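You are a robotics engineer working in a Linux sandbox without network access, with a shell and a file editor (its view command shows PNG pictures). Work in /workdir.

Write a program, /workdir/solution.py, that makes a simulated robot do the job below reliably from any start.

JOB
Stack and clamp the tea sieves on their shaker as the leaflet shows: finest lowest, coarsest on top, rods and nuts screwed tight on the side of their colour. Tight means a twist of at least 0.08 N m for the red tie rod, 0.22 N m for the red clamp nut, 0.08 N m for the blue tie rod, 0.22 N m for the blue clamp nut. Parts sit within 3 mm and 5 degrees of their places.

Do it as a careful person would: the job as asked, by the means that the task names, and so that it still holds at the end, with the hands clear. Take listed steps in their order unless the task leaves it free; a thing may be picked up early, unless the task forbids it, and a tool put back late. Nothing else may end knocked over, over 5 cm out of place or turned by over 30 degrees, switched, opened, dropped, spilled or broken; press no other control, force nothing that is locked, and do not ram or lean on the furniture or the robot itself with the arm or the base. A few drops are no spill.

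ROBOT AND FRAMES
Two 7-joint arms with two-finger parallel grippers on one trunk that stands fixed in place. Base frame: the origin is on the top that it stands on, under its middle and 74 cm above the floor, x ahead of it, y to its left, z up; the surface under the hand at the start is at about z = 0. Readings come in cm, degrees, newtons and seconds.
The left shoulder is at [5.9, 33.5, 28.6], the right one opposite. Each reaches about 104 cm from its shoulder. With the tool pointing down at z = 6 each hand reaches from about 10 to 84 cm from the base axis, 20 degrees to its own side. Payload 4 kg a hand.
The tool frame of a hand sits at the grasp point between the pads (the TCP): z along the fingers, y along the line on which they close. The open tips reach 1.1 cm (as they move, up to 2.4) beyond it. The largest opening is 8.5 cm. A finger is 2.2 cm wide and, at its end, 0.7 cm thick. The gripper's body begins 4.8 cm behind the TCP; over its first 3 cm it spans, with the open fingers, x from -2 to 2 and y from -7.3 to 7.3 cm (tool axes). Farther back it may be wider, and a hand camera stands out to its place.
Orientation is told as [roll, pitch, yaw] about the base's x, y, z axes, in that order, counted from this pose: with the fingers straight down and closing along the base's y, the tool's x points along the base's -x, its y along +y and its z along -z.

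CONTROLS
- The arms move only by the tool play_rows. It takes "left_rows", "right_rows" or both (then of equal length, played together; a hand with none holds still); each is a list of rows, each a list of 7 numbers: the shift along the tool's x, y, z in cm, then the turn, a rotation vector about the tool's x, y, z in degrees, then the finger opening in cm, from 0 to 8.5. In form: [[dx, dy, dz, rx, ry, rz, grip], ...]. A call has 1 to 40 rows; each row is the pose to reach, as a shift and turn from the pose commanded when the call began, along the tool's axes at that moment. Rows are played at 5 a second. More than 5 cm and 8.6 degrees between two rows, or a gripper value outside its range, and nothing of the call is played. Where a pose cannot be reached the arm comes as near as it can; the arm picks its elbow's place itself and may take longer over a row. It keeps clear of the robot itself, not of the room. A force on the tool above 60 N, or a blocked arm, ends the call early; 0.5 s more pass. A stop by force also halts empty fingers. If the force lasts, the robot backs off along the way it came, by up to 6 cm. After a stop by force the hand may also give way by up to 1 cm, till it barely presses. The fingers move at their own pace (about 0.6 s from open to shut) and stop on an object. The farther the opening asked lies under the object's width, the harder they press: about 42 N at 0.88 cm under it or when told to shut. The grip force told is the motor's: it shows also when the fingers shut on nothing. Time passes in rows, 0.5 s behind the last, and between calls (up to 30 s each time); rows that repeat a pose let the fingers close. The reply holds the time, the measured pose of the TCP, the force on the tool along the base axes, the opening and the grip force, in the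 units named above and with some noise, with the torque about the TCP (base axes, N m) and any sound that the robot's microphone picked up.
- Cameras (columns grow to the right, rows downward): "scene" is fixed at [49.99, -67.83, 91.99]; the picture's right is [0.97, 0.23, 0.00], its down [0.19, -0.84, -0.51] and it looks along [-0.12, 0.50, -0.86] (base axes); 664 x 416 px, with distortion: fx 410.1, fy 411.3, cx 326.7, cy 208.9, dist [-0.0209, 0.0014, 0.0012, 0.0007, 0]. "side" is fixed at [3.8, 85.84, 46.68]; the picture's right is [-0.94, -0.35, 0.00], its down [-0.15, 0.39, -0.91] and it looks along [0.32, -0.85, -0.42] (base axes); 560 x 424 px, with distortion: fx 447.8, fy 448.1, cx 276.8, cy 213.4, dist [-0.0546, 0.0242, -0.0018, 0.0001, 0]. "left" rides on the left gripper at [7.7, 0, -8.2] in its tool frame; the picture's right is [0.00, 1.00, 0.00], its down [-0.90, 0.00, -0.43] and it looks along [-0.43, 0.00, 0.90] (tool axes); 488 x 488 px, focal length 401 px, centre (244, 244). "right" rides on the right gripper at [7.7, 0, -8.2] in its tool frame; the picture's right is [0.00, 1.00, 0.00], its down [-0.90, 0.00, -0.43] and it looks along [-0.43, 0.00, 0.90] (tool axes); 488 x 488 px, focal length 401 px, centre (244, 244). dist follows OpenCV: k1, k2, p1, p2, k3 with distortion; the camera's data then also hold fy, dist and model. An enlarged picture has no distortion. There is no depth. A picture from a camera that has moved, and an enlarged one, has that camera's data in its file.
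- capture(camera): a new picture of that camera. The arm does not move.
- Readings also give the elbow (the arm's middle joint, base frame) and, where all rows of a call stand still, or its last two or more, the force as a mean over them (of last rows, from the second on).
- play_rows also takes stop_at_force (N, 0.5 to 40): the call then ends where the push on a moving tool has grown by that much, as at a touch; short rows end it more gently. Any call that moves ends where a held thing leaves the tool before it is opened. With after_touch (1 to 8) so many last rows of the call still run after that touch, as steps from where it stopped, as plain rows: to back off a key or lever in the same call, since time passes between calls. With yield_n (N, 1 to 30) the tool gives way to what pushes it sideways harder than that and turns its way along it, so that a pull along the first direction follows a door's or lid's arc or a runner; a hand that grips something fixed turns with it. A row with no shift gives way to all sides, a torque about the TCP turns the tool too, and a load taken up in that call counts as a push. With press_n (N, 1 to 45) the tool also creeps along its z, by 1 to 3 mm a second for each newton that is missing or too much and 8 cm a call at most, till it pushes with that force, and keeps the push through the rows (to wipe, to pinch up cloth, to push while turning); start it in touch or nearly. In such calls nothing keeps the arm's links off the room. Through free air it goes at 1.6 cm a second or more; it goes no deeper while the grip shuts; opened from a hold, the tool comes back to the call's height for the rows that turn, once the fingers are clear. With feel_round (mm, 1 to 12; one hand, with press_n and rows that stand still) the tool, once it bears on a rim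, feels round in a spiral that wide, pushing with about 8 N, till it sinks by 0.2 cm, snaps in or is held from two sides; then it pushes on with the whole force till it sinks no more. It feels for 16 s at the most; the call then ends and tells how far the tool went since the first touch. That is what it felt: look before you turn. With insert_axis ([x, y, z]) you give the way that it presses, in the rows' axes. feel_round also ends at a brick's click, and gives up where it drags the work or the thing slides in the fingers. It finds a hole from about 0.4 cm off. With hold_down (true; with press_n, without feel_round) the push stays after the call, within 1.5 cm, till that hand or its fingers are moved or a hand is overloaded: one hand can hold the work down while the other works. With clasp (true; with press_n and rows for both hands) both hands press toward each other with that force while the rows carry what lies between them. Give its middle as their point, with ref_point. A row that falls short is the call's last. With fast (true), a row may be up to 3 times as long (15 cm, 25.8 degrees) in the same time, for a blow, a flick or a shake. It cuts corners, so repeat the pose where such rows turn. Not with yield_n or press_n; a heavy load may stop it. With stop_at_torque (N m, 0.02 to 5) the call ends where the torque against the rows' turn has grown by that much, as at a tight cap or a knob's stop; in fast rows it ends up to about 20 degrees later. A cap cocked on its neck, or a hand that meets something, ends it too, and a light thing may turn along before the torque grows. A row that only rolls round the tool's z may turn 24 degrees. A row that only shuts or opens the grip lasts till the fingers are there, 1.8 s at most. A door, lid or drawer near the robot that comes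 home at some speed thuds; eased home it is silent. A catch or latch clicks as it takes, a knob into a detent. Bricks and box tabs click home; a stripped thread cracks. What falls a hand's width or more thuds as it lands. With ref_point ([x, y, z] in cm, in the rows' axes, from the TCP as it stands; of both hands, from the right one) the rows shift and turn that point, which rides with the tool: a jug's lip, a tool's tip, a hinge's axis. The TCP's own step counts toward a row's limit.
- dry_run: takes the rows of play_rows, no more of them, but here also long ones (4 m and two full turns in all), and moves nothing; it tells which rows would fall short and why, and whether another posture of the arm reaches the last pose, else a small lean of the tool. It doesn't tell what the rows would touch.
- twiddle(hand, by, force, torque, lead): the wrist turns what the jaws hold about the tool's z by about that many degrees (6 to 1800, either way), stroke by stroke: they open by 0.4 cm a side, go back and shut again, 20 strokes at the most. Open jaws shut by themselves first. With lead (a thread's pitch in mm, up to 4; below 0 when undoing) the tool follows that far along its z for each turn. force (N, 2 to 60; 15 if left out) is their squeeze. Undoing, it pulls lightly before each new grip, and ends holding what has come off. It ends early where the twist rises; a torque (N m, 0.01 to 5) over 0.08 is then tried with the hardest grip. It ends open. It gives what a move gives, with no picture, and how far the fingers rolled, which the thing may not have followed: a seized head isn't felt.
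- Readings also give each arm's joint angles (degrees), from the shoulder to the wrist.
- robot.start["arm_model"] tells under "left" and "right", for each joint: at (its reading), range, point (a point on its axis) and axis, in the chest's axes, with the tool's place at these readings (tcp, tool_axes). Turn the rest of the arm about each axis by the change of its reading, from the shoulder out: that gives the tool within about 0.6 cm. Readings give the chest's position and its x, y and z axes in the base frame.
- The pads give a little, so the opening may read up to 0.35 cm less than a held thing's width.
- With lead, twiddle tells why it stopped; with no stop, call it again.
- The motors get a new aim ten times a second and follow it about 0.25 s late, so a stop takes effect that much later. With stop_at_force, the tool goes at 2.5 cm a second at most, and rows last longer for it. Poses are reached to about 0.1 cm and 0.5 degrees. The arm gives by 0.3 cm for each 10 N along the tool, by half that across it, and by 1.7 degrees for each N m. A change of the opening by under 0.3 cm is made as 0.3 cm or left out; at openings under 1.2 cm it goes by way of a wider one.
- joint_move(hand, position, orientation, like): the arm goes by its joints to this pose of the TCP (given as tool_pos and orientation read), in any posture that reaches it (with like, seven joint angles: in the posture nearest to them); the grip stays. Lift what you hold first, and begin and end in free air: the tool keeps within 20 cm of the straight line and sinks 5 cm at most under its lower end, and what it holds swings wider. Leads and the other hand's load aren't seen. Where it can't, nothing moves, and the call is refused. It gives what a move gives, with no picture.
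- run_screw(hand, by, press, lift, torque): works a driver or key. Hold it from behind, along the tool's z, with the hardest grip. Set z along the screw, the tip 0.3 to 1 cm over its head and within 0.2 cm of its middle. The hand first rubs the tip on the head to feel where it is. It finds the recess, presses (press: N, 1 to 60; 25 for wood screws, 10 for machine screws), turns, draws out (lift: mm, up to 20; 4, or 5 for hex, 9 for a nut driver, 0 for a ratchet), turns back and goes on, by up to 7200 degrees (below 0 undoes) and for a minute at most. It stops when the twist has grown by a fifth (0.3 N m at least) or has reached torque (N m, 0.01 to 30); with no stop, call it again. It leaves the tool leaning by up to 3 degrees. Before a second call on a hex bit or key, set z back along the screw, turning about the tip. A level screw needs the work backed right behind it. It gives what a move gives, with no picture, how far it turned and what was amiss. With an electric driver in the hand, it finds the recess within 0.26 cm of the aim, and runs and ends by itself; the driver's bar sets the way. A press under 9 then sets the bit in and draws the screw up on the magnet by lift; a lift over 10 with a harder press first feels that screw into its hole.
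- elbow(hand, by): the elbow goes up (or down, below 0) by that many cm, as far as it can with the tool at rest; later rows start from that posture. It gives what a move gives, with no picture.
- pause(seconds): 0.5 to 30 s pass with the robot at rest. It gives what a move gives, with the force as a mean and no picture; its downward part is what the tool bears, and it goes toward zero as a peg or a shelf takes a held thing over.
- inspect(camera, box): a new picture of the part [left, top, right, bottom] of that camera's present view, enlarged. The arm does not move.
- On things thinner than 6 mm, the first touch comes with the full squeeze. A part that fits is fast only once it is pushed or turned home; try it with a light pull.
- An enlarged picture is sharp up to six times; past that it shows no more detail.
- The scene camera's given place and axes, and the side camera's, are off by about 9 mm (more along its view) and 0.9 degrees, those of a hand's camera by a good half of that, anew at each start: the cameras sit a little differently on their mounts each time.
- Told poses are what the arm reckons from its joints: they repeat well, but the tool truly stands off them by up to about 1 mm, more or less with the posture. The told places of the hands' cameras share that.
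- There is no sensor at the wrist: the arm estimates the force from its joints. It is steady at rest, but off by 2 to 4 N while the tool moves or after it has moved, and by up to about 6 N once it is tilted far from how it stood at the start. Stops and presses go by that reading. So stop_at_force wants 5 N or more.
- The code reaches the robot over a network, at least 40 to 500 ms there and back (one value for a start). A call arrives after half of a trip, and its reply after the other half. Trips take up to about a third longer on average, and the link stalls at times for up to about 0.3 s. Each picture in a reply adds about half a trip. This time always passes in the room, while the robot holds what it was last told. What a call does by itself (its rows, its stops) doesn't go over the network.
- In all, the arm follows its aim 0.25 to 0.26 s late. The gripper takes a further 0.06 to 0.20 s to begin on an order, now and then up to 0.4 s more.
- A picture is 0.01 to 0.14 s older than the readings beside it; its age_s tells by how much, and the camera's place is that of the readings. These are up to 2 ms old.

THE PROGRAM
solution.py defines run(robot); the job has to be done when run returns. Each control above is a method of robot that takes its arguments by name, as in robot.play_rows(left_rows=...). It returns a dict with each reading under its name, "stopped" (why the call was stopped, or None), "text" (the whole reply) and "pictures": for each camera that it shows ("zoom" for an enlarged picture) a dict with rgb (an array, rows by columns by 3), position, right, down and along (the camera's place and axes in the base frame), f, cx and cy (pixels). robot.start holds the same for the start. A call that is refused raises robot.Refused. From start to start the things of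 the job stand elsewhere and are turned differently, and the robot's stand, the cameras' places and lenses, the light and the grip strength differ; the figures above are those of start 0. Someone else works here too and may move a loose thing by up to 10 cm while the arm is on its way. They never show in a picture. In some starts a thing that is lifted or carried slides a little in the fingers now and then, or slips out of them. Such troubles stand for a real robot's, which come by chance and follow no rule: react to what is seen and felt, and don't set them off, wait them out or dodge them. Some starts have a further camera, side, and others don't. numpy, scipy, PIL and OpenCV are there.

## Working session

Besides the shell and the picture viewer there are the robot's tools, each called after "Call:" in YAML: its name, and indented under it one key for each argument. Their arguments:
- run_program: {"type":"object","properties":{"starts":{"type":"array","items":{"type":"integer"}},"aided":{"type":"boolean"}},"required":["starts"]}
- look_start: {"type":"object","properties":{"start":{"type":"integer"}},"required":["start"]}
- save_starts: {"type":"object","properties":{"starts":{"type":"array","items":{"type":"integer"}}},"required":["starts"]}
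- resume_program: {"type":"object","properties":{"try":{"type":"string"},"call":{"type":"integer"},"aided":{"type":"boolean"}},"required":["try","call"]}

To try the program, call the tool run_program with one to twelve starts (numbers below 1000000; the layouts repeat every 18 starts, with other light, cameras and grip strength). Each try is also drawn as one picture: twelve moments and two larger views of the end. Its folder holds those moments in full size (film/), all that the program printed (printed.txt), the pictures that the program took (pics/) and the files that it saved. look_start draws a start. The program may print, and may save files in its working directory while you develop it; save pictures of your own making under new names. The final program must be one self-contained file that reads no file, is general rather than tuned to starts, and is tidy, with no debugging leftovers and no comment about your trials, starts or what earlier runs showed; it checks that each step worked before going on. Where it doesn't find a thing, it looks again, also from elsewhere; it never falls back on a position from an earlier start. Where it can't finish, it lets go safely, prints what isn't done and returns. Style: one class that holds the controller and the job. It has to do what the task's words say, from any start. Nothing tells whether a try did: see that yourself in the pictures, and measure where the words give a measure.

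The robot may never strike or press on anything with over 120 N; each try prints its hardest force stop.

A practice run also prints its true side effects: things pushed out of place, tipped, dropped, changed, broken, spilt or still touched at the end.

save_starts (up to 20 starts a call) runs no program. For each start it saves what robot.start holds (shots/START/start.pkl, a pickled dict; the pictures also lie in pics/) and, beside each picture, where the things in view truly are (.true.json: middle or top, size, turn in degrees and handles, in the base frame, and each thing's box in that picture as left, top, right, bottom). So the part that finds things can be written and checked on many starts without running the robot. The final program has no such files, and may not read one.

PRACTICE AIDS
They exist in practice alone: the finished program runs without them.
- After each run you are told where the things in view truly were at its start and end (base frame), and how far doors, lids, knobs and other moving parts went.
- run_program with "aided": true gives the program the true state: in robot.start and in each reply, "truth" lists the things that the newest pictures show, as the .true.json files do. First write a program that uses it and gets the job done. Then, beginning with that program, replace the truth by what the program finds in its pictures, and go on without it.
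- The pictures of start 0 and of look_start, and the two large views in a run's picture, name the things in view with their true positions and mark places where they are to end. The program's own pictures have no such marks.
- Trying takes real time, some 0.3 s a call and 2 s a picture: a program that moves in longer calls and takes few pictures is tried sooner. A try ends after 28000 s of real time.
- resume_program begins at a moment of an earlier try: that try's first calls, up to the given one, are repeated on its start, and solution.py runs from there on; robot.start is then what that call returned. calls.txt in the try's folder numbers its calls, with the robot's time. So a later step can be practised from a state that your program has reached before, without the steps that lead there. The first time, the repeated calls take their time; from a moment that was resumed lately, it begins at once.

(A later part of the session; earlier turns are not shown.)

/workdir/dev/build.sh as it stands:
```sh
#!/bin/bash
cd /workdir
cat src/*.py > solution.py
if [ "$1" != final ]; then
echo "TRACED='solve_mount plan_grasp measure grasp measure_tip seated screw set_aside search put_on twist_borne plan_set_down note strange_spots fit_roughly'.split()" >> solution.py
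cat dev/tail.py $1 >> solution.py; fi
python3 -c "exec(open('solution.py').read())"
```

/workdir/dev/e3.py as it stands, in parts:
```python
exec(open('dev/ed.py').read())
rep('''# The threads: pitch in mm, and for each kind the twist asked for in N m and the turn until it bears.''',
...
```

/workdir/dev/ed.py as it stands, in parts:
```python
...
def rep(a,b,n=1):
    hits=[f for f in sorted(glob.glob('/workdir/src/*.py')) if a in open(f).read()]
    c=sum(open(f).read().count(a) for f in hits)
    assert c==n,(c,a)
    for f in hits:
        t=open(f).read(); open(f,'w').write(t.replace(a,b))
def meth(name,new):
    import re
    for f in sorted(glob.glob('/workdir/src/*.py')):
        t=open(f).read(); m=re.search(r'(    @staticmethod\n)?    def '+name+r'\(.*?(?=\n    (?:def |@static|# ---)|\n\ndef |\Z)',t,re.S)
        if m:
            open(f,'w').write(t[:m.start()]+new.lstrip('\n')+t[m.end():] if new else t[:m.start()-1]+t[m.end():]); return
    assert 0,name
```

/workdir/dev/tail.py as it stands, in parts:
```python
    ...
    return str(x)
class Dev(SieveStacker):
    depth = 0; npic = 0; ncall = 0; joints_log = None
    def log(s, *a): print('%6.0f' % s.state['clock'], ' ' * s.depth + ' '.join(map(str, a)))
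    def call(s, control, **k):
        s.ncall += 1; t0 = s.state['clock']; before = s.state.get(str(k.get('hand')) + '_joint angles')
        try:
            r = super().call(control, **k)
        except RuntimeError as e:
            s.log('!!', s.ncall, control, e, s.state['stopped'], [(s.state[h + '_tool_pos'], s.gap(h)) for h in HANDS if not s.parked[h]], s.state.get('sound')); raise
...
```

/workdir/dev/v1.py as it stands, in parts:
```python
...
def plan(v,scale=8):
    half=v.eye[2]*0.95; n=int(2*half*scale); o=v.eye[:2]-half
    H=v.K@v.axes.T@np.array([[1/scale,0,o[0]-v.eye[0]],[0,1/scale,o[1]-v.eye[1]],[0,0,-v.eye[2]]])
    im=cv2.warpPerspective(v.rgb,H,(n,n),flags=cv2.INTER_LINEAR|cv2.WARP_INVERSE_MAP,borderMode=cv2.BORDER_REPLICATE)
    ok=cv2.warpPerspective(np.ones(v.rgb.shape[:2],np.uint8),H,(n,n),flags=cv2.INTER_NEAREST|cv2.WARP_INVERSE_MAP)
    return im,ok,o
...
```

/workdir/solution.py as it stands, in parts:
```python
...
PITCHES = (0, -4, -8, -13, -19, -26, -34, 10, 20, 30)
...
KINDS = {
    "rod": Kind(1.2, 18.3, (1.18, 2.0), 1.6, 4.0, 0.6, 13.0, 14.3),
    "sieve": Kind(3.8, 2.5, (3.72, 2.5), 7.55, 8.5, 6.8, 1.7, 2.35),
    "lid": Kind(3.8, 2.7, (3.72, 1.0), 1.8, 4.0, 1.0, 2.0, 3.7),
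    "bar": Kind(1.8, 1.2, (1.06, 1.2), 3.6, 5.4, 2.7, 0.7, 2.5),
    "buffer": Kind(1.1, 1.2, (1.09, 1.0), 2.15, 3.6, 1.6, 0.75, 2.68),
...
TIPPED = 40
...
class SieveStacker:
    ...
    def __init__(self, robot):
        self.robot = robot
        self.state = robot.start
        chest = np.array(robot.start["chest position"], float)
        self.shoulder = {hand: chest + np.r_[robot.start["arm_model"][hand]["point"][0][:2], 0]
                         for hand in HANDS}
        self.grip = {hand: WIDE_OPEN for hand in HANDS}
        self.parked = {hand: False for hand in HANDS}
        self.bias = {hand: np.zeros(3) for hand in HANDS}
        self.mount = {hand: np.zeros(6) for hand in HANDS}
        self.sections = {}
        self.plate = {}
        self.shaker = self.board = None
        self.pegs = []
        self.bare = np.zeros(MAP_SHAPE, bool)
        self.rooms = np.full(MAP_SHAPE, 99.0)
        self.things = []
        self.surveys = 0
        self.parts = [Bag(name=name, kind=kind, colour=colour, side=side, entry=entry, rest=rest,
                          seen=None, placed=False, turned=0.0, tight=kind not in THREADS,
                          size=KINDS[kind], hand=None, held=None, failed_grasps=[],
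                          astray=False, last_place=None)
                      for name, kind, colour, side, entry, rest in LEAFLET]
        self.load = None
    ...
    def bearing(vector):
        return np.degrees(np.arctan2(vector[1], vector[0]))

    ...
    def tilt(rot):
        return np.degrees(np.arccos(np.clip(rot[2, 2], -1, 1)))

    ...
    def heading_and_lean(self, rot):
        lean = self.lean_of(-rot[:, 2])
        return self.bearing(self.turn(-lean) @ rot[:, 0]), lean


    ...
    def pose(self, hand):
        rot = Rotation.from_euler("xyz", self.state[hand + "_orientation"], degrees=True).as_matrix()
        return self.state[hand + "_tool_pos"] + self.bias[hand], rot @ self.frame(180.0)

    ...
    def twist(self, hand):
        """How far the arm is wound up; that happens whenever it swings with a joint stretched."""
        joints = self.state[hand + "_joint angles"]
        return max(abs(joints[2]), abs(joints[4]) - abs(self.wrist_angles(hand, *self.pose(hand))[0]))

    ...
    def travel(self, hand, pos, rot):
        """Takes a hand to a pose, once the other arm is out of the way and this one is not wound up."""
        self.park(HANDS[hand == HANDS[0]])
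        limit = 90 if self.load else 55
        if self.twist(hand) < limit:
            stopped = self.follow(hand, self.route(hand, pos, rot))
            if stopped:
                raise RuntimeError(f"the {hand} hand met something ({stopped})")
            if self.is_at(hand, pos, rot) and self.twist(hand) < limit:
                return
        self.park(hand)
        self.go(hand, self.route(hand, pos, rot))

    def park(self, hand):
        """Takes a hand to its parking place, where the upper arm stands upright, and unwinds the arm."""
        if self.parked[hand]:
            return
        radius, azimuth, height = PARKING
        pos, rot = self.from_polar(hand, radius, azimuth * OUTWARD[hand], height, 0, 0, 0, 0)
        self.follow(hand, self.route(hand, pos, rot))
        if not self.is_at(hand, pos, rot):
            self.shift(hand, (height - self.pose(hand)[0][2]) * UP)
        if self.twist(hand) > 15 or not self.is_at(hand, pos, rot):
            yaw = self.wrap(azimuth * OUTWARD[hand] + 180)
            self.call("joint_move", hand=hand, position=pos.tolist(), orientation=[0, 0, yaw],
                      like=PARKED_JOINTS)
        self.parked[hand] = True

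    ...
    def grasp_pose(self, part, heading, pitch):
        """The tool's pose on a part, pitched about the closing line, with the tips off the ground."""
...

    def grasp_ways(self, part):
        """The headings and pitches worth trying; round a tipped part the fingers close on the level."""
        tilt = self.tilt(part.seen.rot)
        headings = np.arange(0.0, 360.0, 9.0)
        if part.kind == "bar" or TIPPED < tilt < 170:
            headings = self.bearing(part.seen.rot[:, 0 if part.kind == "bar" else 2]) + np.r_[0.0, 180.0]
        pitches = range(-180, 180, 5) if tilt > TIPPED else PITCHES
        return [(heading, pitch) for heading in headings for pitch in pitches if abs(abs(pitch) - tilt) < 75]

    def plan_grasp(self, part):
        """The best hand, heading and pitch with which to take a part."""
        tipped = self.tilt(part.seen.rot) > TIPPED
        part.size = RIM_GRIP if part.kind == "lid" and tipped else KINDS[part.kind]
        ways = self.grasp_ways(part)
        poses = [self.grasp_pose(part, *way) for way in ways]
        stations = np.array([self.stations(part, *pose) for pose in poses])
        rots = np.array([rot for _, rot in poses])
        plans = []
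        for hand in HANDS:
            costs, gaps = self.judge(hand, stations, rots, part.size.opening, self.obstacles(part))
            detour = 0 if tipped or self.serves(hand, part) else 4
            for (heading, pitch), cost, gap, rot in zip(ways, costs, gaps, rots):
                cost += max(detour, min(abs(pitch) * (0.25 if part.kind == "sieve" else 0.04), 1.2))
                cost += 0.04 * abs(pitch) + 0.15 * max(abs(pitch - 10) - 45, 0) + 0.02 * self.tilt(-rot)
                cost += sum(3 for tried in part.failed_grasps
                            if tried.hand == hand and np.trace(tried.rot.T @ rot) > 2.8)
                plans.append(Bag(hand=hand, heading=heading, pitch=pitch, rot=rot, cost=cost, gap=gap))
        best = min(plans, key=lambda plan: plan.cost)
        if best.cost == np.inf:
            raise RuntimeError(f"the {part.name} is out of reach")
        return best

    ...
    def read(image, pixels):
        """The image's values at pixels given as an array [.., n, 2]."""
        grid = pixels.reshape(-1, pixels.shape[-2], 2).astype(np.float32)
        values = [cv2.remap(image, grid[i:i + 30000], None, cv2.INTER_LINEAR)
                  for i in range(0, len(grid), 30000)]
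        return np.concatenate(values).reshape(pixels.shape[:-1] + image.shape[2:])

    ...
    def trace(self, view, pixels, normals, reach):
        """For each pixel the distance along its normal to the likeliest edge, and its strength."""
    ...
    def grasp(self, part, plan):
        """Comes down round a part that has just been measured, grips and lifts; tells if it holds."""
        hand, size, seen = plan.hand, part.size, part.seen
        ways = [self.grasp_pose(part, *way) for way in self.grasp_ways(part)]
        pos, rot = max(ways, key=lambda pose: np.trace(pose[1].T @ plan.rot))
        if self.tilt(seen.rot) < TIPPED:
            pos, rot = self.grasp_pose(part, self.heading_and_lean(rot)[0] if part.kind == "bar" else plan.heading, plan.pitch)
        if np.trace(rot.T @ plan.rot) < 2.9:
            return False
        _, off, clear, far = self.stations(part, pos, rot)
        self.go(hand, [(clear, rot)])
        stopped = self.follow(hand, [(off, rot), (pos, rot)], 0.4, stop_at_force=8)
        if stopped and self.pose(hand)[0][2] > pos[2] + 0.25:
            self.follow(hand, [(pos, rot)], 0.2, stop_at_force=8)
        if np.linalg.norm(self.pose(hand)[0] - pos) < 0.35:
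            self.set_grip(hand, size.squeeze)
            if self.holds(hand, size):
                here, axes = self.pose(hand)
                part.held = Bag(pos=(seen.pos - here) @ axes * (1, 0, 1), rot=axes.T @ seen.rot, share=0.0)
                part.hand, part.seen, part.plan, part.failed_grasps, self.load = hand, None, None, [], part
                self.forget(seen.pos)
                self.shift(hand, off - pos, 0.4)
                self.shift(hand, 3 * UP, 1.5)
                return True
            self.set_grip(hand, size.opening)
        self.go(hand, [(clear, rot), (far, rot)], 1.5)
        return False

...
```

```bash
cd /workdir && cat dev/ed.py && cat > dev/e4.py <<'E'
exec(open('dev/ed.py').read())
rep("limit = 90 if self.load else 55", "limit = 100 if self.load else 80")
rep("if self.twist(hand) > 15 or not", "if self.twist(hand) > 42 or not")
rep("size=KINDS[kind], hand=None, held=None, failed_grasps=[],", "size=KINDS[kind], plan=None, hand=None, held=None, failed_grasps=[],")
meth('grasp_ways', '''    def grasp_headings(self, part):
        """The headings worth trying; round a part on its side the fingers close on the level."""
        if part.kind == "bar" or TIPPED < self.tilt(part.seen.rot) < 170:
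            return self.bearing(part.seen.rot[:, 0 if part.kind == "bar" else 2]) + np.r_[0.0, 180.0]
        return np.arange(0.0, 360.0, 9.0)
''')
rep('''        tipped = self.tilt(part.seen.rot) > TIPPED
''', '''        tilt = self.tilt(part.seen.rot)
        tipped = tilt > TIPPED
''')
rep('''        ways = self.grasp_ways(part)
        poses =''', '''        ways = [(heading, pitch) for heading in self.grasp_headings(part)
                for pitch in (range(-180, 180, 5) if tipped else PITCHES) if abs(abs(pitch) - tilt) < 75]
        poses =''')
rep('''        ways = [self.grasp_pose(part, *way) for way in self.grasp_ways(part)]
        pos, rot = max(ways, key=lambda pose: np.trace(pose[1].T @ plan.rot))
        if self.tilt(seen.rot) < TIPPED:
            pos, rot = self.grasp_pose(part, self.heading_and_lean(rot)[0] if part.kind == "bar" else plan.heading, plan.pitch)
''', '''        pos, rot = max((self.grasp_pose(part, heading, plan.pitch) for heading in self.grasp_headings(part)),
                       key=lambda pose: np.trace(pose[1].T @ plan.rot))
''')
E
python3 dev/e4.py && dev/build.sh && grep -n "grasp_ways" solution.py
```

```text
import glob
def rep(a,b,n=1):
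    hits=[f for f in sorted(glob.glob('/workdir/src/*.py')) if a in open(f).read()]
    c=sum(open(f).read().count(a) for f in hits)
    assert c==n,(c,a)
    for f in hits:
        t=open(f).read(); open(f,'w').write(t.replace(a,b))
def meth(name,new):
    import re
    for f in sorted(glob.glob('/workdir/src/*.py')):
        t=open(f).read(); m=re.search(r'(    @staticmethod\n)?    def '+name+r'\(.*?(?=\n    (?:def |@static|# ---)|\n\ndef |\Z)',t,re.S)
        if m:
            open(f,'w').write(t[:m.start()]+new.lstrip('\n')+t[m.end():] if new else t[:m.start()-1]+t[m.end():]); return
    assert 0,name
```

Call:
run_program:
  starts: [1,2,6,7,8,9,10,12,14,15,16,17]

```text
start 1: the program ran to its end; ended at 136 s after 67 calls; force stops 0; side effects: none; picture: runs/018_start1/film.png
truly, at the start (base frame, cm): steel receiver pan middle [49.0, 28.8, 1.3], turned -122.0 degrees; purple test sieve middle [30.5, 32.9, 1.3], turned -14.0 degrees; blue test sieve middle [14.9, 13.8, 1.3], turned -16.0 degrees; green test sieve middle [41.7, 62.9, 1.3], turned 127.0 degrees; yellow test sieve middle [22.2, 46.6, 1.3], turned 18.0 degrees; orange test sieve middle [49.0, 7.5, 1.3], turned 139.0 degrees; red test sieve middle [9.0, 62.0, 1.3], turned -150.0 degrees; sieve lid middle [47.0, 49.8, 1.4], turned -142.0 degrees; clamp bar middle [47.5, -14.2, 0.6], turned 66.0 degrees; rubber buffer middle [35.5, -29.0, 0.6], turned 74.0 degrees; brass washer middle [25.2, -5.6, 2.0], turned -88.0 degrees; rubber buffer middle [15.2, -8.0, 0.6], turned 4.0 degrees; brass washer middle [25.3, -11.6, 2.0], turned -88.0 degrees; red tie rod middle [32.5, -17.4, 10.1], turned -88.0 degrees; blue tie rod middle [32.7, -23.4, 10.1], turned -88.0 degrees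; red clamp nut middle [35.3, -1.6, 1.4], turned -23.0 degrees
truly, at the end (base frame, cm): steel receiver pan middle [49.0, 28.8, 1.3], turned -122.0 degrees; purple test sieve middle [30.5, 32.9, 1.3], turned -14.0 degrees; blue test sieve middle [14.9, 13.8, 1.3], turned -16.0 degrees; green test sieve middle [41.7, 62.9, 1.3], turned 127.0 degrees; yellow test sieve middle [22.2, 46.6, 1.3], turned 18.0 degrees; orange test sieve middle [49.0, 7.5, 1.3], turned 139.0 degrees; red test sieve middle [9.0, 62.0, 1.3], turned -150.0 degrees; sieve lid middle [47.0, 49.8, 1.4], turned -142.0 degrees; clamp bar middle [47.5, -14.2, 0.6], turned 66.0 degrees; rubber buffer middle [35.5, -29.0, 0.6], turned 74.0 degrees; brass washer middle [25.2, -5.6, 2.0], turned -88.0 degrees; rubber buffer middle [15.2, -8.0, 0.6], turned 4.0 degrees; brass washer middle [25.3, -11.6, 2.0], turned -88.0 degrees; red tie rod middle [32.5, -17.4, 10.1], turned -88.0 degrees; blue tie rod middle [32.7, -23.4, 10.1], turned -88.0 degrees; red clamp nut middle [35.3, -1.6, 1.4], turned -23.0 degrees

start 2: the program ran to its end; ended at 125 s after 65 calls; force stops 0; side effects: none; picture: runs/018_start2/film.png
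truly, at the start (base frame, cm): steel receiver pan middle [38.8, 23.0, 1.3], turned -106.0 degrees; purple test sieve middle [44.0, 46.9, 1.3], turned -100.0 degrees; blue test sieve middle [21.2, 33.8, 1.3], turned -177.0 degrees; green test sieve middle [20.4, 21.7, 1.3], turned 178.0 degrees; yellow test sieve middle [17.6, 6.0, 1.3], turned -74.0 degrees; orange test sieve middle [50.0, 13.7, 1.3], turned 15.0 degrees; red test sieve middle [35.6, 34.4, 1.3], turned -12.0 degrees; sieve lid middle [53.8, 33.5, 1.4], turned -140.0 degrees; clamp bar middle [50.7, -13.0, 0.6], turned -75.0 degrees; rubber buffer middle [8.5, -25.0, 0.6], turned -37.0 degrees; brass washer middle [28.9, -14.7, 2.0], turned -93.0 degrees; rubber buffer middle [43.2, -15.3, 0.6], turned -33.0 degrees; brass washer middle [28.5, -20.7, 2.0], turned -93.0 degrees; red tie rod middle [35.2, -27.1, 10.1], turned -93.0 degrees; blue tie rod middle [34.8, -33.1, 10.1], turned -93.0 degrees; red clamp nut middle [50.3, 4.3, 0.8], turned -127.0 degrees
truly, at the end (base frame, cm): steel receiver pan middle [38.8, 23.0, 1.3], turned -106.0 degrees; purple test sieve middle [44.0, 46.9, 1.3], turned -100.0 degrees; blue test sieve middle [21.2, 33.8, 1.3], turned -177.0 degrees; green test sieve middle [20.4, 21.7, 1.3], turned 178.0 degrees; yellow test sieve middle [17.6, 6.0, 1.3], turned -74.0 degrees; orange test sieve middle [50.0, 13.7, 1.3], turned 15.0 degrees; red test sieve middle [35.6, 34.4, 1.3], turned -12.0 degrees; sieve lid middle [53.8, 33.5, 1.4], turned -140.0 degrees; clamp bar middle [50.7, -13.0, 0.6], turned -75.0 degrees; rubber buffer middle [8.5, -25.0, 0.6], turned -37.0 degrees; brass washer middle [28.9, -14.7, 2.0], turned -93.0 degrees; brass washer middle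 [28.5, -20.7, 2.0], turned -93.0 degrees; red tie rod middle [35.2, -27.1, 10.1], turned -93.0 degrees; blue tie rod middle [34.8, -33.1, 10.1], turned -93.0 degrees; red clamp nut middle [50.3, 4.3, 0.8], turned -127.0 degrees; blue clamp nut middle [50.2, -29.8, 0.8], turned 11.0 degrees

start 6: the program ran to its end; ended at 146 s after 67 calls; force stops 0; side effects: none; picture: runs/018_start6/film.png
truly, at the start (base frame, cm): steel receiver pan middle [16.0, -22.4, 1.3], turned -159.0 degrees; purple test sieve middle [29.5, -4.7, 1.3], turned 86.0 degrees; blue test sieve middle [49.0, -6.3, 1.3], turned -176.0 degrees; green test sieve middle [53.5, 19.5, 1.3], turned 117.0 degrees; yellow test sieve middle [33.3, 9.4, 1.3], turned 96.0 degrees; orange test sieve middle [17.0, -10.6, 1.3], turned -27.0 degrees; red test sieve middle [14.7, 18.8, 1.3], turned 53.0 degrees; sieve lid middle [57.5, 6.7, 1.4], turned 163.0 degrees; clamp bar middle [51.4, -33.2, 0.6], turned 101.0 degrees; rubber buffer middle [40.5, -44.0, 0.6], turned 58.0 degrees; brass washer middle [23.9, -43.9, 2.0], turned -87.0 degrees; rubber buffer middle [8.7, -42.9, 0.6], turned 53.0 degrees; brass washer middle [24.2, -49.9, 2.0], turned -87.0 degrees; red tie rod middle [31.6, -55.5, 10.1], turned -87.0 degrees; blue tie rod middle [31.9, -61.4, 10.1], turned -87.0 degrees; red clamp nut middle [40.7, -49.0, 0.8], turned -79.0 degrees
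truly, at the end (base frame, cm): steel receiver pan middle [16.0, -22.4, 1.3], turned -159.0 degrees; purple test sieve middle [29.5, -4.7, 1.3], turned 86.0 degrees; blue test sieve middle [49.0, -6.3, 1.3], turned -176.0 degrees; green test sieve middle [53.5, 19.5, 1.3], turned 117.0 degrees; yellow test sieve middle [33.3, 9.4, 1.3], turned 96.0 degrees; orange test sieve middle [17.0, -10.6, 1.3], turned -27.0 degrees; red test sieve middle [14.7, 18.8, 1.3], turned 53.0 degrees; sieve lid middle [57.5, 6.7, 1.4], turned 163.0 degrees; clamp bar middle [51.4, -33.2, 0.6], turned 101.0 degrees; rubber buffer middle [40.5, -44.0, 0.6], turned 58.0 degrees; brass washer middle [23.9, -43.9, 2.0], turned -87.0 degrees; rubber buffer middle [8.7, -42.9, 0.6], turned 53.0 degrees; brass washer middle [24.2, -49.9, 2.0], turned -87.0 degrees; red tie rod middle [31.6, -55.5, 10.1], turned -87.0 degrees; blue tie rod middle [31.9, -61.4, 10.1], turned -87.0 degrees; red clamp nut middle [40.7, -49.0, 0.8], turned -79.0 degrees

start 7: the program ran to its end; ended at 156 s after 68 calls; force stops 0; side effects: none; picture: runs/018_start7/film.png
truly, at the start (base frame, cm): steel receiver pan middle [50.1, 23.6, 1.3], turned 68.0 degrees; purple test sieve middle [17.1, 32.4, 1.3], turned -5.0 degrees; blue test sieve middle [18.7, 17.3, 1.3], turned 82.0 degrees; green test sieve middle [47.8, 74.5, 1.3], turned -137.0 degrees; yellow test sieve middle [22.9, 53.5, 1.3], turned -74.0 degrees; orange test sieve middle [38.1, 46.9, 1.3], turned 179.0 degrees; red test sieve middle [10.2, 66.4, 1.3], turned -73.0 degrees; sieve lid middle [56.4, 53.6, 1.4], turned -51.0 degrees; clamp bar middle [54.1, -3.4, 0.6], turned -4.0 degrees; rubber buffer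 middle [12.0, 8.2, 0.6], turned 160.0 degrees; brass washer middle [26.7, 6.2, 2.0], turned -88.0 degrees; rubber buffer middle [41.7, 8.2, 0.6], turned -178.0 degrees; brass washer middle [27.0, 0.2, 2.0], turned -88.0 degrees; red tie rod middle [34.2, -5.5, 10.1], turned -88.0 degrees; blue tie rod middle [34.5, -11.5, 10.1], turned -88.0 degrees; red clamp nut middle [49.5, -15.8, 0.8], turned -133.0 degrees
truly, at the end (base frame, cm): steel receiver pan middle [50.1, 23.6, 1.3], turned 68.0 degrees; purple test sieve middle [17.1, 32.4, 1.3], turned -5.0 degrees; blue test sieve middle [18.7, 17.3, 1.3], turned 82.0 degrees; green test sieve middle [47.8, 74.5, 1.3], turned -137.0 degrees; yellow test sieve middle [22.9, 53.5, 1.3], turned -74.0 degrees; orange test sieve middle [38.1, 46.9, 1.3], turned 179.0 degrees; red test sieve middle [10.2, 66.4, 1.3], turned -73.0 degrees; sieve lid middle [56.4, 53.6, 1.4], turned -51.0 degrees; clamp bar middle [54.1, -3.4, 0.6], turned -4.0 degrees; rubber buffer middle [12.0, 8.2, 0.6], turned 160.0 degrees; brass washer middle [26.7, 6.2, 2.0], turned -88.0 degrees; rubber buffer middle [41.7, 8.2, 0.6], turned -178.0 degrees; brass washer middle [27.0, 0.2, 2.0], turned -88.0 degrees; red tie rod middle [34.2, -5.5, 10.1], turned -88.0 degrees; blue tie rod middle [34.5, -11.5, 10.1], turned -88.0 degrees; red clamp nut middle [49.5, -15.8, 0.8], turned -133.0 degrees

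start 8: the program ran to its end; ended at 133 s after 66 calls; force stops 0; side effects: none; picture: runs/018_start8/film.png
truly, at the start (base frame, cm): steel receiver pan middle [44.7, 5.3, 1.3], turned -119.0 degrees; purple test sieve middle [16.9, 14.0, 1.3], turned 119.0 degrees; blue test sieve middle [12.7, -2.1, 1.3], turned -23.0 degrees; green test sieve middle [29.0, 14.5, 1.3], turned 76.0 degrees; yellow test sieve middle [32.2, -1.0, 1.3], turned 7.0 degrees; red test sieve middle [3.5, 19.0, 1.3], turned 75.0 degrees; sieve lid middle [44.6, 20.3, 1.4], turned 6.0 degrees; clamp bar middle [14.2, -55.8, 0.6], turned 12.0 degrees; rubber buffer middle [27.2, -64.3, 0.6], turned -62.0 degrees; brass washer middle [30.7, -36.3, 2.0], turned -85.0 degrees; rubber buffer middle [9.0, -43.3, 0.6], turned -76.0 degrees; brass washer middle [31.2, -42.3, 2.0], turned -85.0 degrees; red tie rod middle [38.6, -47.7, 10.1], turned -85.0 degrees; blue tie rod middle [39.1, -53.7, 10.1], turned -85.0 degrees; red clamp nut middle [7.3, -10.7, 0.8], turned -170.0 degrees; blue clamp nut middle [46.5, -14.2, 0.8], turned 114.0 degrees
truly, at the end (base frame, cm): steel receiver pan middle [44.7, 5.3, 1.3], turned -119.0 degrees; purple test sieve middle [16.9, 14.0, 1.3], turned 119.0 degrees; blue test sieve middle [12.7, -2.1, 1.3], turned -23.0 degrees; green test sieve middle [29.0, 14.5, 1.3], turned 76.0 degrees; yellow test sieve middle [32.2, -1.0, 1.3], turned 7.0 degrees; orange test sieve middle [15.1, -23.6, 1.3], turned -115.0 degrees; red test sieve middle [3.5, 19.0, 1.3], turned 75.0 degrees; sieve lid middle [44.6, 20.3, 1.4], turned 6.0 degrees; clamp bar middle [14.2, -55.8, 0.6], turned 12.0 degrees; rubber buffer middle [27.2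, -64.3, 0.6], turned -62.0 degrees; brass washer middle [30.7, -36.3, 2.0], turned -85.0 degrees; rubber buffer middle [9.0, -43.3, 0.6], turned -76.0 degrees; brass washer middle [31.2, -42.3, 2.0], turned -85.0 degrees; red tie rod middle [38.6, -47.7, 10.1], turned -85.0 degrees; blue tie rod middle [39.1, -53.7, 10.1], turned -85.0 degrees; red clamp nut middle [7.3, -10.7, 0.8], turned -170.0 degrees

start 9: the program ran to its end; ended at 123 s after 66 calls; force stops 0; side effects: none; picture: runs/018_start9/film.png
truly, at the start (base frame, cm): steel receiver pan middle [47.9, 5.5, 1.3], turned -91.0 degrees; purple test sieve middle [33.5, 8.2, 1.3], turned -38.0 degrees; blue test sieve middle [15.0, -8.2, 1.3], turned -155.0 degrees; green test sieve middle [31.2, 27.7, 1.3], turned -108.0 degrees; yellow test sieve middle [20.9, 10.9, 1.3], turned -43.0 degrees; orange test sieve middle [46.0, -34.4, 1.3], turned 57.0 degrees; red test sieve middle [8.7, 17.4, 1.3], turned -2.0 degrees; sieve lid middle [54.9, 19.6, 1.4], turned -128.0 degrees; clamp bar middle [42.3, -54.8, 0.6], turned 116.0 degrees; rubber buffer middle [54.0, -41.3, 0.6], turned 94.0 degrees; brass washer middle [23.4, -34.4, 2.0], turned -101.0 degrees; rubber buffer middle [22.6, -23.5, 0.6], turned 36.0 degrees; brass washer middle [22.2, -40.3, 2.0], turned -101.0 degrees; red tie rod middle [28.0, -47.5, 10.1], turned -101.0 degrees; blue tie rod middle [26.9, -53.4, 10.1], turned -101.0 degrees; red clamp nut middle [15.4, -17.9, 0.8], turned -49.0 degrees
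truly, at the end (base frame, cm): steel receiver pan middle [47.9, 5.5, 1.3], turned -91.0 degrees; purple test sieve middle [33.5, 8.2, 1.3], turned -38.0 degrees; blue test sieve middle [15.0, -8.2, 1.3], turned -155.0 degrees; green test sieve middle [31.2, 27.7, 1.3], turned -108.0 degrees; yellow test sieve middle [20.9, 10.9, 1.3], turned -43.0 degrees; orange test sieve middle [46.0, -34.4, 1.3], turned 57.0 degrees; red test sieve middle [8.7, 17.4, 1.3], turned -2.0 degrees; sieve lid middle [54.9, 19.6, 1.4], turned -128.0 degrees; clamp bar middle [42.3, -54.8, 0.6], turned 116.0 degrees; rubber buffer middle [54.0, -41.3, 0.6], turned 94.0 degrees; brass washer middle [23.4, -34.4, 2.0], turned -101.0 degrees; rubber buffer middle [22.6, -23.5, 0.6], turned 36.0 degrees; brass washer middle [22.2, -40.3, 2.0], turned -101.0 degrees; red tie rod middle [28.0, -47.5, 10.1], turned -101.0 degrees; blue tie rod middle [26.9, -53.4, 10.1], turned -101.0 degrees; red clamp nut middle [15.4, -17.9, 0.8], turned -49.0 degrees

start 10: the program ran to its end; ended at 139 s after 67 calls; force stops 0; side effects: none; picture: runs/018_start10/film.png
truly, at the start (base frame, cm): steel receiver pan middle [39.5, 32.0, 1.3], turned -79.0 degrees; purple test sieve middle [36.7, 46.0, 1.3], turned -81.0 degrees; blue test sieve middle [18.5, 31.0, 1.3], turned 5.0 degrees; green test sieve middle [40.6, 59.3, 1.3], turned -55.0 degrees; yellow test sieve middle [23.8, 44.4, 1.3], turned -50.0 degrees; orange test sieve middle [14.3, 19.4, 1.3], turned -27.0 degrees; red test sieve middle [13.2, 56.6, 1.3], turned 165.0 degrees; sieve lid middle [56.7, 48.3, 1.4], turned 8.0 degrees; clamp bar middle [20.4, -28.5, 0.6], turned -177.0 degrees; rubber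 buffer middle [26.3, -2.4, 1.6], turned 34.0 degrees; brass washer middle [17.2, -2.0, 2.0], turned -85.0 degrees; rubber buffer middle [46.8, -0.6, 0.6], turned -156.0 degrees; brass washer middle [17.7, -8.0, 2.0], turned -85.0 degrees; red tie rod middle [25.3, -13.3, 10.1], turned -85.0 degrees; blue tie rod middle [25.8, -19.3, 10.1], turned -85.0 degrees; red clamp nut middle [13.6, 9.9, 0.8], turned -66.0 degrees
truly, at the end (base frame, cm): steel receiver pan middle [39.5, 32.0, 1.3], turned -79.0 degrees; purple test sieve middle [36.7, 46.0, 1.3], turned -81.0 degrees; blue test sieve middle [18.5, 31.0, 1.3], turned 5.0 degrees; green test sieve middle [40.6, 59.3, 1.3], turned -55.0 degrees; yellow test sieve middle [23.8, 44.4, 1.3], turned -50.0 degrees; orange test sieve middle [14.3, 19.4, 1.3], turned -27.0 degrees; red test sieve middle [13.2, 56.6, 1.3], turned 165.0 degrees; sieve lid middle [56.7, 48.3, 1.4], turned 8.0 degrees; clamp bar middle [20.4, -28.5, 0.6], turned -177.0 degrees; rubber buffer middle [26.3, -2.4, 1.6], turned 34.0 degrees; brass washer middle [17.2, -2.0, 2.0], turned -85.0 degrees; rubber buffer middle [46.8, -0.6, 0.6], turned -156.0 degrees; brass washer middle [17.7, -8.0, 2.0], turned -85.0 degrees; red tie rod middle [25.3, -13.3, 10.1], turned -85.0 degrees; blue tie rod middle [25.8, -19.3, 10.1], turned -85.0 degrees; red clamp nut middle [13.6, 9.9, 0.8], turned -66.0 degrees

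start 12: the program ran to its end; ended at 150 s after 68 calls; force stops 0; side effects: none; picture: runs/018_start12/film.png
truly, at the start (base frame, cm): steel receiver pan middle [18.9, -11.8, 1.3], turned 29.0 degrees; purple test sieve middle [39.8, 18.4, 1.3], turned 0.0 degrees; blue test sieve middle [16.8, 2.0, 1.3], turned 96.0 degrees; green test sieve middle [44.6, 32.3, 1.3], turned 72.0 degrees; yellow test sieve middle [13.3, 16.5, 1.3], turned 60.0 degrees; orange test sieve middle [27.7, 14.5, 1.3], turned 28.0 degrees; red test sieve middle [23.2, 34.1, 1.3], turned 123.0 degrees; sieve lid middle [59.7, 15.4, 1.4], turned -42.0 degrees; clamp bar middle [46.7, -36.1, 0.6], turned 92.0 degrees; rubber buffer middle [47.3, -13.2, 0.6], turned 58.0 degrees; brass washer middle [25.9, -36.0, 2.0], turned -85.0 degrees; rubber buffer middle [49.1, -22.7, 0.6], turned 119.0 degrees; brass washer middle [26.4, -42.0, 2.0], turned -85.0 degrees; red tie rod middle [33.9, -47.4, 10.1], turned -85.0 degrees; blue tie rod middle [34.4, -53.4, 10.1], turned -85.0 degrees; red clamp nut middle [12.5, -22.9, 0.8], turned -106.0 degrees
truly, at the end (base frame, cm): steel receiver pan middle [18.9, -11.8, 1.3], turned 29.0 degrees; purple test sieve middle [39.8, 18.4, 1.3], turned 0.0 degrees; blue test sieve middle [16.8, 2.0, 1.3], turned 96.0 degrees; green test sieve middle [44.6, 32.3, 1.3], turned 72.0 degrees; yellow test sieve middle [13.3, 16.5, 1.3], turned 60.0 degrees; orange test sieve middle [27.7, 14.5, 1.3], turned 28.0 degrees; red test sieve middle [23.2, 34.1, 1.3], turned 123.0 degrees; sieve lid middle [59.7, 15.4, 1.4], turned -42.0 degrees; clamp bar middle [46.7, -36.1, 0.6], turned 92.0 degrees; rubber buffer middle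 [47.3, -13.2, 0.6], turned 58.0 degrees; brass washer middle [25.9, -36.0, 2.0], turned -85.0 degrees; rubber buffer middle [49.1, -22.7, 0.6], turned 119.0 degrees; brass washer middle [26.4, -42.0, 2.0], turned -85.0 degrees; red tie rod middle [33.9, -47.4, 10.1], turned -85.0 degrees; blue tie rod middle [34.4, -53.4, 10.1], turned -85.0 degrees; red clamp nut middle [12.5, -22.9, 0.8], turned -106.0 degrees

start 14: the program ran to its end; ended at 130 s after 66 calls; force stops 0; side effects: none; picture: runs/018_start14/film.png
truly, at the start (base frame, cm): steel receiver pan middle [50.8, -4.6, 1.3], turned 114.0 degrees; purple test sieve middle [24.5, 30.8, 1.3], turned 100.0 degrees; blue test sieve middle [17.3, -11.7, 1.3], turned -121.0 degrees; green test sieve middle [39.9, 31.2, 1.3], turned 7.0 degrees; yellow test sieve middle [15.1, 7.6, 1.3], turned 10.0 degrees; orange test sieve middle [33.3, 6.1, 1.3], turned -34.0 degrees; red test sieve middle [27.5, 18.5, 1.3], turned -97.0 degrees; sieve lid middle [51.5, 14.2, 1.4], turned -51.0 degrees; clamp bar middle [48.1, -22.5, 0.6], turned 78.0 degrees; rubber buffer middle [14.1, -59.6, 0.6], turned -124.0 degrees; brass washer middle [26.5, -33.5, 2.0], turned -90.0 degrees; rubber buffer middle [41.7, -37.1, 0.6], turned -130.0 degrees; brass washer middle [26.5, -39.5, 2.0], turned -90.0 degrees; red tie rod middle [33.5, -45.5, 10.1], turned -90.0 degrees; blue tie rod middle [33.5, -51.5, 10.1], turned -90.0 degrees; red clamp nut middle [52.7, -35.5, 0.8], turned -98.0 degrees
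truly, at the end (base frame, cm): steel receiver pan middle [50.8, -4.6, 1.3], turned 114.0 degrees; purple test sieve middle [24.5, 30.8, 1.3], turned 100.0 degrees; blue test sieve middle [17.3, -11.7, 1.3], turned -121.0 degrees; green test sieve middle [39.9, 31.2, 1.3], turned 7.0 degrees; yellow test sieve middle [15.1, 7.6, 1.3], turned 10.0 degrees; orange test sieve middle [33.3, 6.1, 1.3], turned -34.0 degrees; red test sieve middle [27.5, 18.5, 1.3], turned -97.0 degrees; sieve lid middle [51.5, 14.2, 1.4], turned -51.0 degrees; clamp bar middle [48.1, -22.5, 0.6], turned 78.0 degrees; rubber buffer middle [14.1, -59.6, 0.6], turned -124.0 degrees; brass washer middle [26.5, -33.5, 2.0], turned -90.0 degrees; rubber buffer middle [41.7, -37.1, 0.6], turned -130.0 degrees; brass washer middle [26.5, -39.5, 2.0], turned -90.0 degrees; red tie rod middle [33.5, -45.5, 10.1], turned -90.0 degrees; blue tie rod middle [33.5, -51.5, 10.1], turned -90.0 degrees; red clamp nut middle [52.7, -35.5, 0.8], turned -98.0 degrees

start 15: the program ran to its end; ended at 125 s after 66 calls; force stops 0; side effects: none; picture: runs/018_start15/film.png
truly, at the start (base frame, cm): steel receiver pan middle [46.8, 8.6, 1.3], turned -87.0 degrees; purple test sieve middle [31.8, 14.4, 1.3], turned -62.0 degrees; blue test sieve middle [12.9, -4.7, 1.3], turned 95.0 degrees; green test sieve middle [35.7, 27.1, 1.3], turned 147.0 degrees; yellow test sieve middle [11.3, 15.9, 1.3], turned -131.0 degrees; orange test sieve middle [32.8, 3.0, 1.3], turned -48.0 degrees; red test sieve middle [20.5, 29.3, 1.3], turned -170.0 degrees; sieve lid middle [57.3, 22.6, 1.4], turned 97.0 degrees; clamp bar middle [45.0, -42.0, 0.6], turned -87.0 degrees; rubber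 buffer middle [39.7, -48.0, 0.6], turned 24.0 degrees; brass washer middle [22.4, -36.8, 2.0], turned -83.0 degrees; rubber buffer middle [52.9, -50.2, 0.6], turned 174.0 degrees; brass washer middle [23.1, -42.8, 2.0], turned -83.0 degrees; red tie rod middle [30.8, -47.9, 10.1], turned -83.0 degrees; blue tie rod middle [31.5, -53.8, 10.1], turned -83.0 degrees; red clamp nut middle [38.6, -36.8, 0.8], turned -17.0 degrees
truly, at the end (base frame, cm): steel receiver pan middle [46.8, 8.6, 1.3], turned -87.0 degrees; purple test sieve middle [31.8, 14.4, 1.3], turned -62.0 degrees; blue test sieve middle [12.9, -4.7, 1.3], turned 95.0 degrees; green test sieve middle [35.7, 27.1, 1.3], turned 147.0 degrees; yellow test sieve middle [11.3, 15.9, 1.3], turned -131.0 degrees; orange test sieve middle [32.8, 3.0, 1.3], turned -48.0 degrees; red test sieve middle [20.5, 29.3, 1.3], turned -170.0 degrees; sieve lid middle [57.3, 22.6, 1.4], turned 97.0 degrees; clamp bar middle [45.0, -42.0, 0.6], turned -87.0 degrees; rubber buffer middle [39.7, -48.0, 0.6], turned 24.0 degrees; brass washer middle [22.4, -36.8, 2.0], turned -83.0 degrees; rubber buffer middle [52.9, -50.2, 0.6], turned 174.0 degrees; brass washer middle [23.1, -42.8, 2.0], turned -83.0 degrees; red tie rod middle [30.8, -47.9, 10.1], turned -83.0 degrees; blue tie rod middle [31.5, -53.8, 10.1], turned -83.0 degrees; red clamp nut middle [38.6, -36.8, 0.8], turned -17.0 degrees

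start 16: the program ran to its end; ended at 158 s after 68 calls; force stops 0; side effects: none; picture: runs/018_start16/film.png
truly, at the start (base frame, cm): steel receiver pan middle [51.6, -4.9, 1.3], turned 3.0 degrees; purple test sieve middle [60.8, 41.1, 1.3], turned 164.0 degrees; blue test sieve middle [35.1, 24.6, 1.3], turned 171.0 degrees; green test sieve middle [30.2, 50.0, 1.3], turned 77.0 degrees; yellow test sieve middle [19.4, 35.2, 1.3], turned -26.0 degrees; orange test sieve middle [46.5, 23.4, 1.3], turned 140.0 degrees; red test sieve middle [19.0, 53.3, 1.3], turned 16.0 degrees; sieve lid middle [44.0, 38.3, 1.4], turned -72.0 degrees; clamp bar middle [44.3, -40.2, 0.6], turned 1.0 degrees; rubber buffer middle [41.4, -20.9, 0.6], turned 124.0 degrees; brass washer middle [26.2, -11.3, 2.0], turned -90.0 degrees; rubber buffer middle [40.7, -12.7, 0.6], turned -175.0 degrees; brass washer middle [26.2, -17.3, 2.0], turned -90.0 degrees; red tie rod middle [33.1, -23.3, 10.1], turned -90.0 degrees; blue tie rod middle [33.1, -29.3, 10.1], turned -90.0 degrees; red clamp nut middle [49.0, 7.0, 0.8], turned 80.0 degrees
truly, at the end (base frame, cm): steel receiver pan middle [51.6, -4.9, 1.3], turned 3.0 degrees; purple test sieve middle [60.8, 41.1, 1.3], turned 164.0 degrees; blue test sieve middle [35.1, 24.6, 1.3], turned 171.0 degrees; green test sieve middle [30.2, 50.0, 1.3], turned 77.0 degrees; yellow test sieve middle [19.4, 35.2, 1.3], turned -26.0 degrees; orange test sieve middle [46.5, 23.4, 1.3], turned 140.0 degrees; red test sieve middle [19.0, 53.3, 1.3], turned 16.0 degrees; sieve lid middle [44.0, 38.3, 1.4], turned -72.0 degrees; clamp bar middle [44.3, -40.2, 0.6], turned 1.0 degrees; rubber buffer middle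 [41.4, -20.9, 0.6], turned 124.0 degrees; brass washer middle [26.2, -11.3, 2.0], turned -90.0 degrees; brass washer middle [26.2, -17.3, 2.0], turned -90.0 degrees; red tie rod middle [33.1, -23.3, 10.1], turned -90.0 degrees; blue tie rod middle [33.1, -29.3, 10.1], turned -90.0 degrees; red clamp nut middle [49.0, 7.0, 0.8], turned 80.0 degrees; blue clamp nut middle [18.4, -2.2, 0.8], turned -95.0 degrees

start 17: the program ran to its end; ended at 127 s after 66 calls; force stops 0; side effects: none; picture: runs/018_start17/film.png
truly, at the start (base frame, cm): steel receiver pan middle [48.6, -2.7, 1.3], turned 154.0 degrees; purple test sieve middle [34.0, 15.4, 1.3], turned -48.0 degrees; blue test sieve middle [14.6, -7.1, 1.3], turned 155.0 degrees; green test sieve middle [30.5, 28.0, 1.3], turned -69.0 degrees; yellow test sieve middle [22.2, 14.2, 1.3], turned -15.0 degrees; orange test sieve middle [35.8, 3.0, 1.3], turned -45.0 degrees; red test sieve middle [4.8, 20.3, 1.3], turned -51.0 degrees; sieve lid middle [47.9, 22.3, 1.4], turned -42.0 degrees; clamp bar middle [49.7, -19.3, 0.6], turned -114.0 degrees; rubber buffer middle [19.6, -29.4, 0.6], turned 18.0 degrees; brass washer middle [39.4, -37.7, 2.0], turned -104.0 degrees; rubber buffer middle [53.0, -37.2, 0.6], turned -22.0 degrees; brass washer middle [37.9, -43.5, 2.0], turned -104.0 degrees; red tie rod middle [43.3, -51.0, 10.1], turned -104.0 degrees; blue tie rod middle [41.9, -56.8, 10.1], turned -104.0 degrees; red clamp nut middle [27.6, -42.5, 0.8], turned -156.0 degrees
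truly, at the end (base frame, cm): steel receiver pan middle [48.6, -2.7, 1.3], turned 154.0 degrees; purple test sieve middle [34.0, 15.4, 1.3], turned -48.0 degrees; blue test sieve middle [14.6, -7.1, 1.3], turned 155.0 degrees; green test sieve middle [30.5, 28.0, 1.3], turned -69.0 degrees; yellow test sieve middle [22.2, 14.2, 1.3], turned -15.0 degrees; orange test sieve middle [35.8, 3.0, 1.3], turned -45.0 degrees; red test sieve middle [4.8, 20.3, 1.3], turned -51.0 degrees; sieve lid middle [47.9, 22.3, 1.4], turned -42.0 degrees; clamp bar middle [49.7, -19.3, 0.6], turned -114.0 degrees; rubber buffer middle [19.6, -29.4, 0.6], turned 18.0 degrees; brass washer middle [39.4, -37.7, 2.0], turned -104.0 degrees; rubber buffer middle [53.0, -37.2, 0.6], turned -22.0 degrees; brass washer middle [37.9, -43.5, 2.0], turned -104.0 degrees; red tie rod middle [43.3, -51.0, 10.1], turned -104.0 degrees; blue tie rod middle [41.9, -56.8, 10.1], turned -104.0 degrees; red clamp nut middle [27.6, -42.5, 0.8], turned -156.0 degrees
```

```bash
cd /workdir && tail -25 runs/018_start1/log.txt | cut -c1-200
```

```text
  File "solution.py", line 1803, in install
    with open('state_%d.pkl' % s.ncall, 'wb') as o: pickle.dump({k: v for k, v in vars(s).items() if k not in ('joints_log', 'robot', 'pic', 'sections', 'state', 'shaker', 'board', 'pegs')} | dict(blo
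                                                    ~~~~~~~~~~~^^^^^^^^^^^^^^^^^^^^^^^^^^^^^^^^^^^^^^^^^^^^^^^^^^^^^^^^^^^^^^^^^^^^^^^^^^^^^^^^^^^^^^^^^^^^^^^^^^^^^^^^^^^^^^^^^^^^^^^^^^^^^^^^^^^^^^^^^
_pickle.PicklingError: Can't pickle <class '<run_path>.Kind'>: import of module '<run_path>' failed
Traceback (most recent call last):
  File "solution.py", line 1821, in run
    try: s.run()
         ~~~~~^^
  File "solution.py", line 1734, in run
    stage()
    ~~~~~^^
  File "solution.py", line 1806, in assemble
    try: super().assemble()
         ~~~~~~~~~~~~~~~~^^
  File "solution.py", line 1718, in assemble
    self.persist(f"put on the {part.name}", 12, self.install, part)
    ~~~~~~~~~~~~^^^^^^^^^^^^^^^^^^^^^^^^^^^^^^^^^^^^^^^^^^^^^^^^^^^
  File "solution.py", line 1709, in persist
    if step(*arguments):
       ~~~~^^^^^^^^^^^^
  File "solution.py", line 1803, in install
    with open('state_%d.pkl' % s.ncall, 'wb') as o: pickle.dump({k: v for k, v in vars(s).items() if k not in ('joints_log', 'robot', 'pic', 'sections', 'state', 'shaker', 'board', 'pegs')} | dict(blo
                                                    ~~~~~~~~~~~^^^^^^^^^^^^^^^^^^^^^^^^^^^^^^^^^^^^^^^^^^^^^^^^^^^^^^^^^^^^^^^^^^^^^^^^^^^^^^^^^^^^^^^^^^^^^^^^^^^^^^^^^^^^^^^^^^^^^^^^^^^^^^^^^^^^^^^^^
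_pickle.PicklingError: Can't pickle <class '<run_path>.Kind'>: import of module '<run_path>' failed
   136 end; calls 67 pictures 20
```

```bash
cd /workdir && cat dev/lv.py && python3 - <<'E'
t=open('dev/tail.py').read()
a=t.index("        with open('state_%d.pkl'"); b=t.index("\n",a)
t=t[:a]+"        with open('state_%d.pkl' % s.ncall, 'wb') as o: Pk(o).dump({k: v for k, v in vars(s).items() if k not in ('joints_log', 'robot', 'pic', 'sections', 'state')})"+t[b:]
t=t.replace("class Dev(","""class Pk(pickle.Pickler):
    def persistent_id(s, o): return (type(o).__name__, tuple(o)) if isinstance(o, (Kind, Block)) else None
class Unpk(pickle.Unpickler):
    def persistent_load(s, p): return globals()[p[0]](*p[1])
class Dev(""",1)
open('dev/tail.py','w').write(t)
E
cat > dev/x_short.py <<'E'
class Extra(Dev):
    def install(s, part):
        if part.name == 'blue tie rod': raise LookupError('enough')
        return super().install(part)
E
dev/build.sh dev/x_short.py; cat dev/off.py dev/base.py
```

```text
exec(open('/workdir/dev/off.py').read())
def loadviews(run):
    out=[]
    with open(run+'/views.pkl','rb') as f:
        while True:
            try: out.append(pickle.load(f))
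            except EOFError: break
    return out
def getview(s,P,n):
    p=dict(P[n]); p['rgb']=cv2.imdecode(p['rgb'],1); s.mount[p['hand']]=p['mount']; s.plate.update(p['plate'])
    v=s.make_view(p['hand'],p,p['gap']); v.n=n; return v
def loadstate(run,call):
    s=blank(); d=pickle.load(open('%s/state_%d.pkl'%(run,call),'rb')); b=[Block(*x) if x else None for x in d.pop('blocks')]
    vars(s).update(d); s.shaker,s.board,s.pegs=b[0],b[1],b[2:]; return s
if __name__=='__main__' and len(sys.argv)>2 and sys.argv[0].endswith('lv.py'):
    P=loadviews(sys.argv[1]); ns=[int(a) for a in sys.argv[2:]]
    sheet([(str(n)+' '+P[n]['tag'],cv2.imdecode(P[n]['rgb'],1)) for n in ns],min(len(ns),3),488 if len(ns)<7 else 400)
import glob,pickle,sys,time
sys.path.insert(0,'dev')
from pk import sheet
exec(''.join(open(f).read() for f in sorted(glob.glob('src/*.py'))))
np.set_printoptions(suppress=True,linewidth=200,precision=2)
START0=pickle.load(open('shots/0/start.pkl','rb'))
def blank():
    s=SieveStacker(Bag(start=START0))
    return s
def calibrated(run,verbose=False):
    s=blank(); A=pickle.load(open(run+'/pics.pkl','rb'))
    for h in HANDS:
        P=[p for p in A if p['tag']=='cal' and p['hand']==h]; t=time.time()
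        r=s.solve_mount([s.make_view(h,p,8.5) for p in P],np.r_[P[0]['shaker'][0],5],P[0]['shaker'][1],np.zeros(6)); s.mount[h]=r.mount; s.plate[h]=(r.middle,r.angle); s.shaker=Block(*r.middle[:2],r.angle,10.2,7.4,0,5)
        if verbose: print(run[-7:],h[0],r.mount,r.middle,'%.2f %.1f %.3f'%(r.angle,r.marks,r.spread),'%.1fs'%(time.time()-t))
    return s,A
def overlay(s,v,kind,f,up=1):
    im=cv2.resize(np.clip(v.rgb,0,255).astype(np.uint8),None,fx=up,fy=up,interpolation=cv2.INTER_CUBIC)
    e=s.outline(v,kind,f.pos,f.rot)
    if len(e[0]):
        px,n=s.draw(v,e,f.pos,f.rot)
        for p in (px+.5)*up-.5: cv2.circle(im,(int(p[0]*16),int(p[1]*16)),20,(0,255,255),-1,cv2.LINE_AA,4)
    return im
import numpy as np, cv2, pickle, json
from scipy.spatial.transform import Rotation as Rot
R0=np.diag([-1.,1.,-1.])
def rpy(r,p,y): return Rot.from_euler('xyz',[r,p,y],degrees=True).as_matrix()@R0
class B:
    def __init__(s,robot):
        s.r=robot; s.last=robot.start; s.grip={h:min(8.5,s.last[h+'_finger_gap']) for h in('left','right')}
        for h in s.grip:
            if s.last[h+'_grip_force']>5: s.grip[h]=max(0,s.grip[h]-0.9)
    def pose(s,h): return np.array(s.last[h+'_tool_pos'],float), rpy(*s.last[h+'_orientation'])
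    def call(s,name,**k):
        r=getattr(s.r,name)(**k)
        if 'left_tool_pos' in r: s.last=r
        return r
    def show(s,h,tag=''):
        l=s.last
        print(tag,'t',l['clock'],'p',l[h+'_tool_pos'],'o',l[h+'_orientation'],'F',l[h+'_wrist_force'],'T',l[h+'_wrist_torque'],'gap',l[h+'_finger_gap'],l[h+'_grip_force'],'q',l[h+'_joint angles'],'stop',l['stopped'])
    def move(s,h,p,R=None,grip=None,step=4.0,ang=8.0,**k):
        p0,Rc=s.pose(h)
        if R is None: R=Rc
        if grip is not None: s.grip[h]=grip
        d=Rc.T@(np.array(p)-p0); rv=Rot.from_matrix(Rc.T@R).as_rotvec(degrees=True)
        n=int(max(1,np.ceil(np.linalg.norm(d)/step),np.ceil(np.linalg.norm(rv)/ang)))
        n=min(n,40)
        rows=[[*map(float,d*i/n),*map(float,rv*i/n),float(s.grip[h])] for i in range(1,n+1)]
        return s.call('play_rows',**{h+'_rows':rows},**k)
    def setgrip(s,h,g):
        s.grip[h]=g
        return s.call('play_rows',**{h+'_rows':[[0,0,0,0,0,0,g]]*2})
    def zoom(s,h,P,half):
        """enlarged picture round base point P, half size in cm"""
        p,R=s.pose(h)
        c=p+R@np.array([7.7,0,-8.2]); rt=R@[0,1,0]; dn=R@[-.9024,0,-.431]; al=R@[-.431,0,.9024]
        d=np.array(P)-c; z=d@al; u=244+401*(d@rt)/z; v=244+401*(d@dn)/z; w=max(41,401*half/z)
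        return s.r.inspect(camera=h,box=[int(max(0,u-w)),int(max(0,v-w)),int(min(488,u+w)),int(min(488,v+w))])
    def lookat(s,h,P,dist,pitch,yaw,**k):
        """camera axis (slightly above centre) through P"""
        R=rpy(0,pitch,yaw); al=R@np.array([-.25,0,.968])
        c=np.array(P)-al*dist
        return s.move(h,c-R@np.array([7.7,0,-8.2]),R,**k)
```

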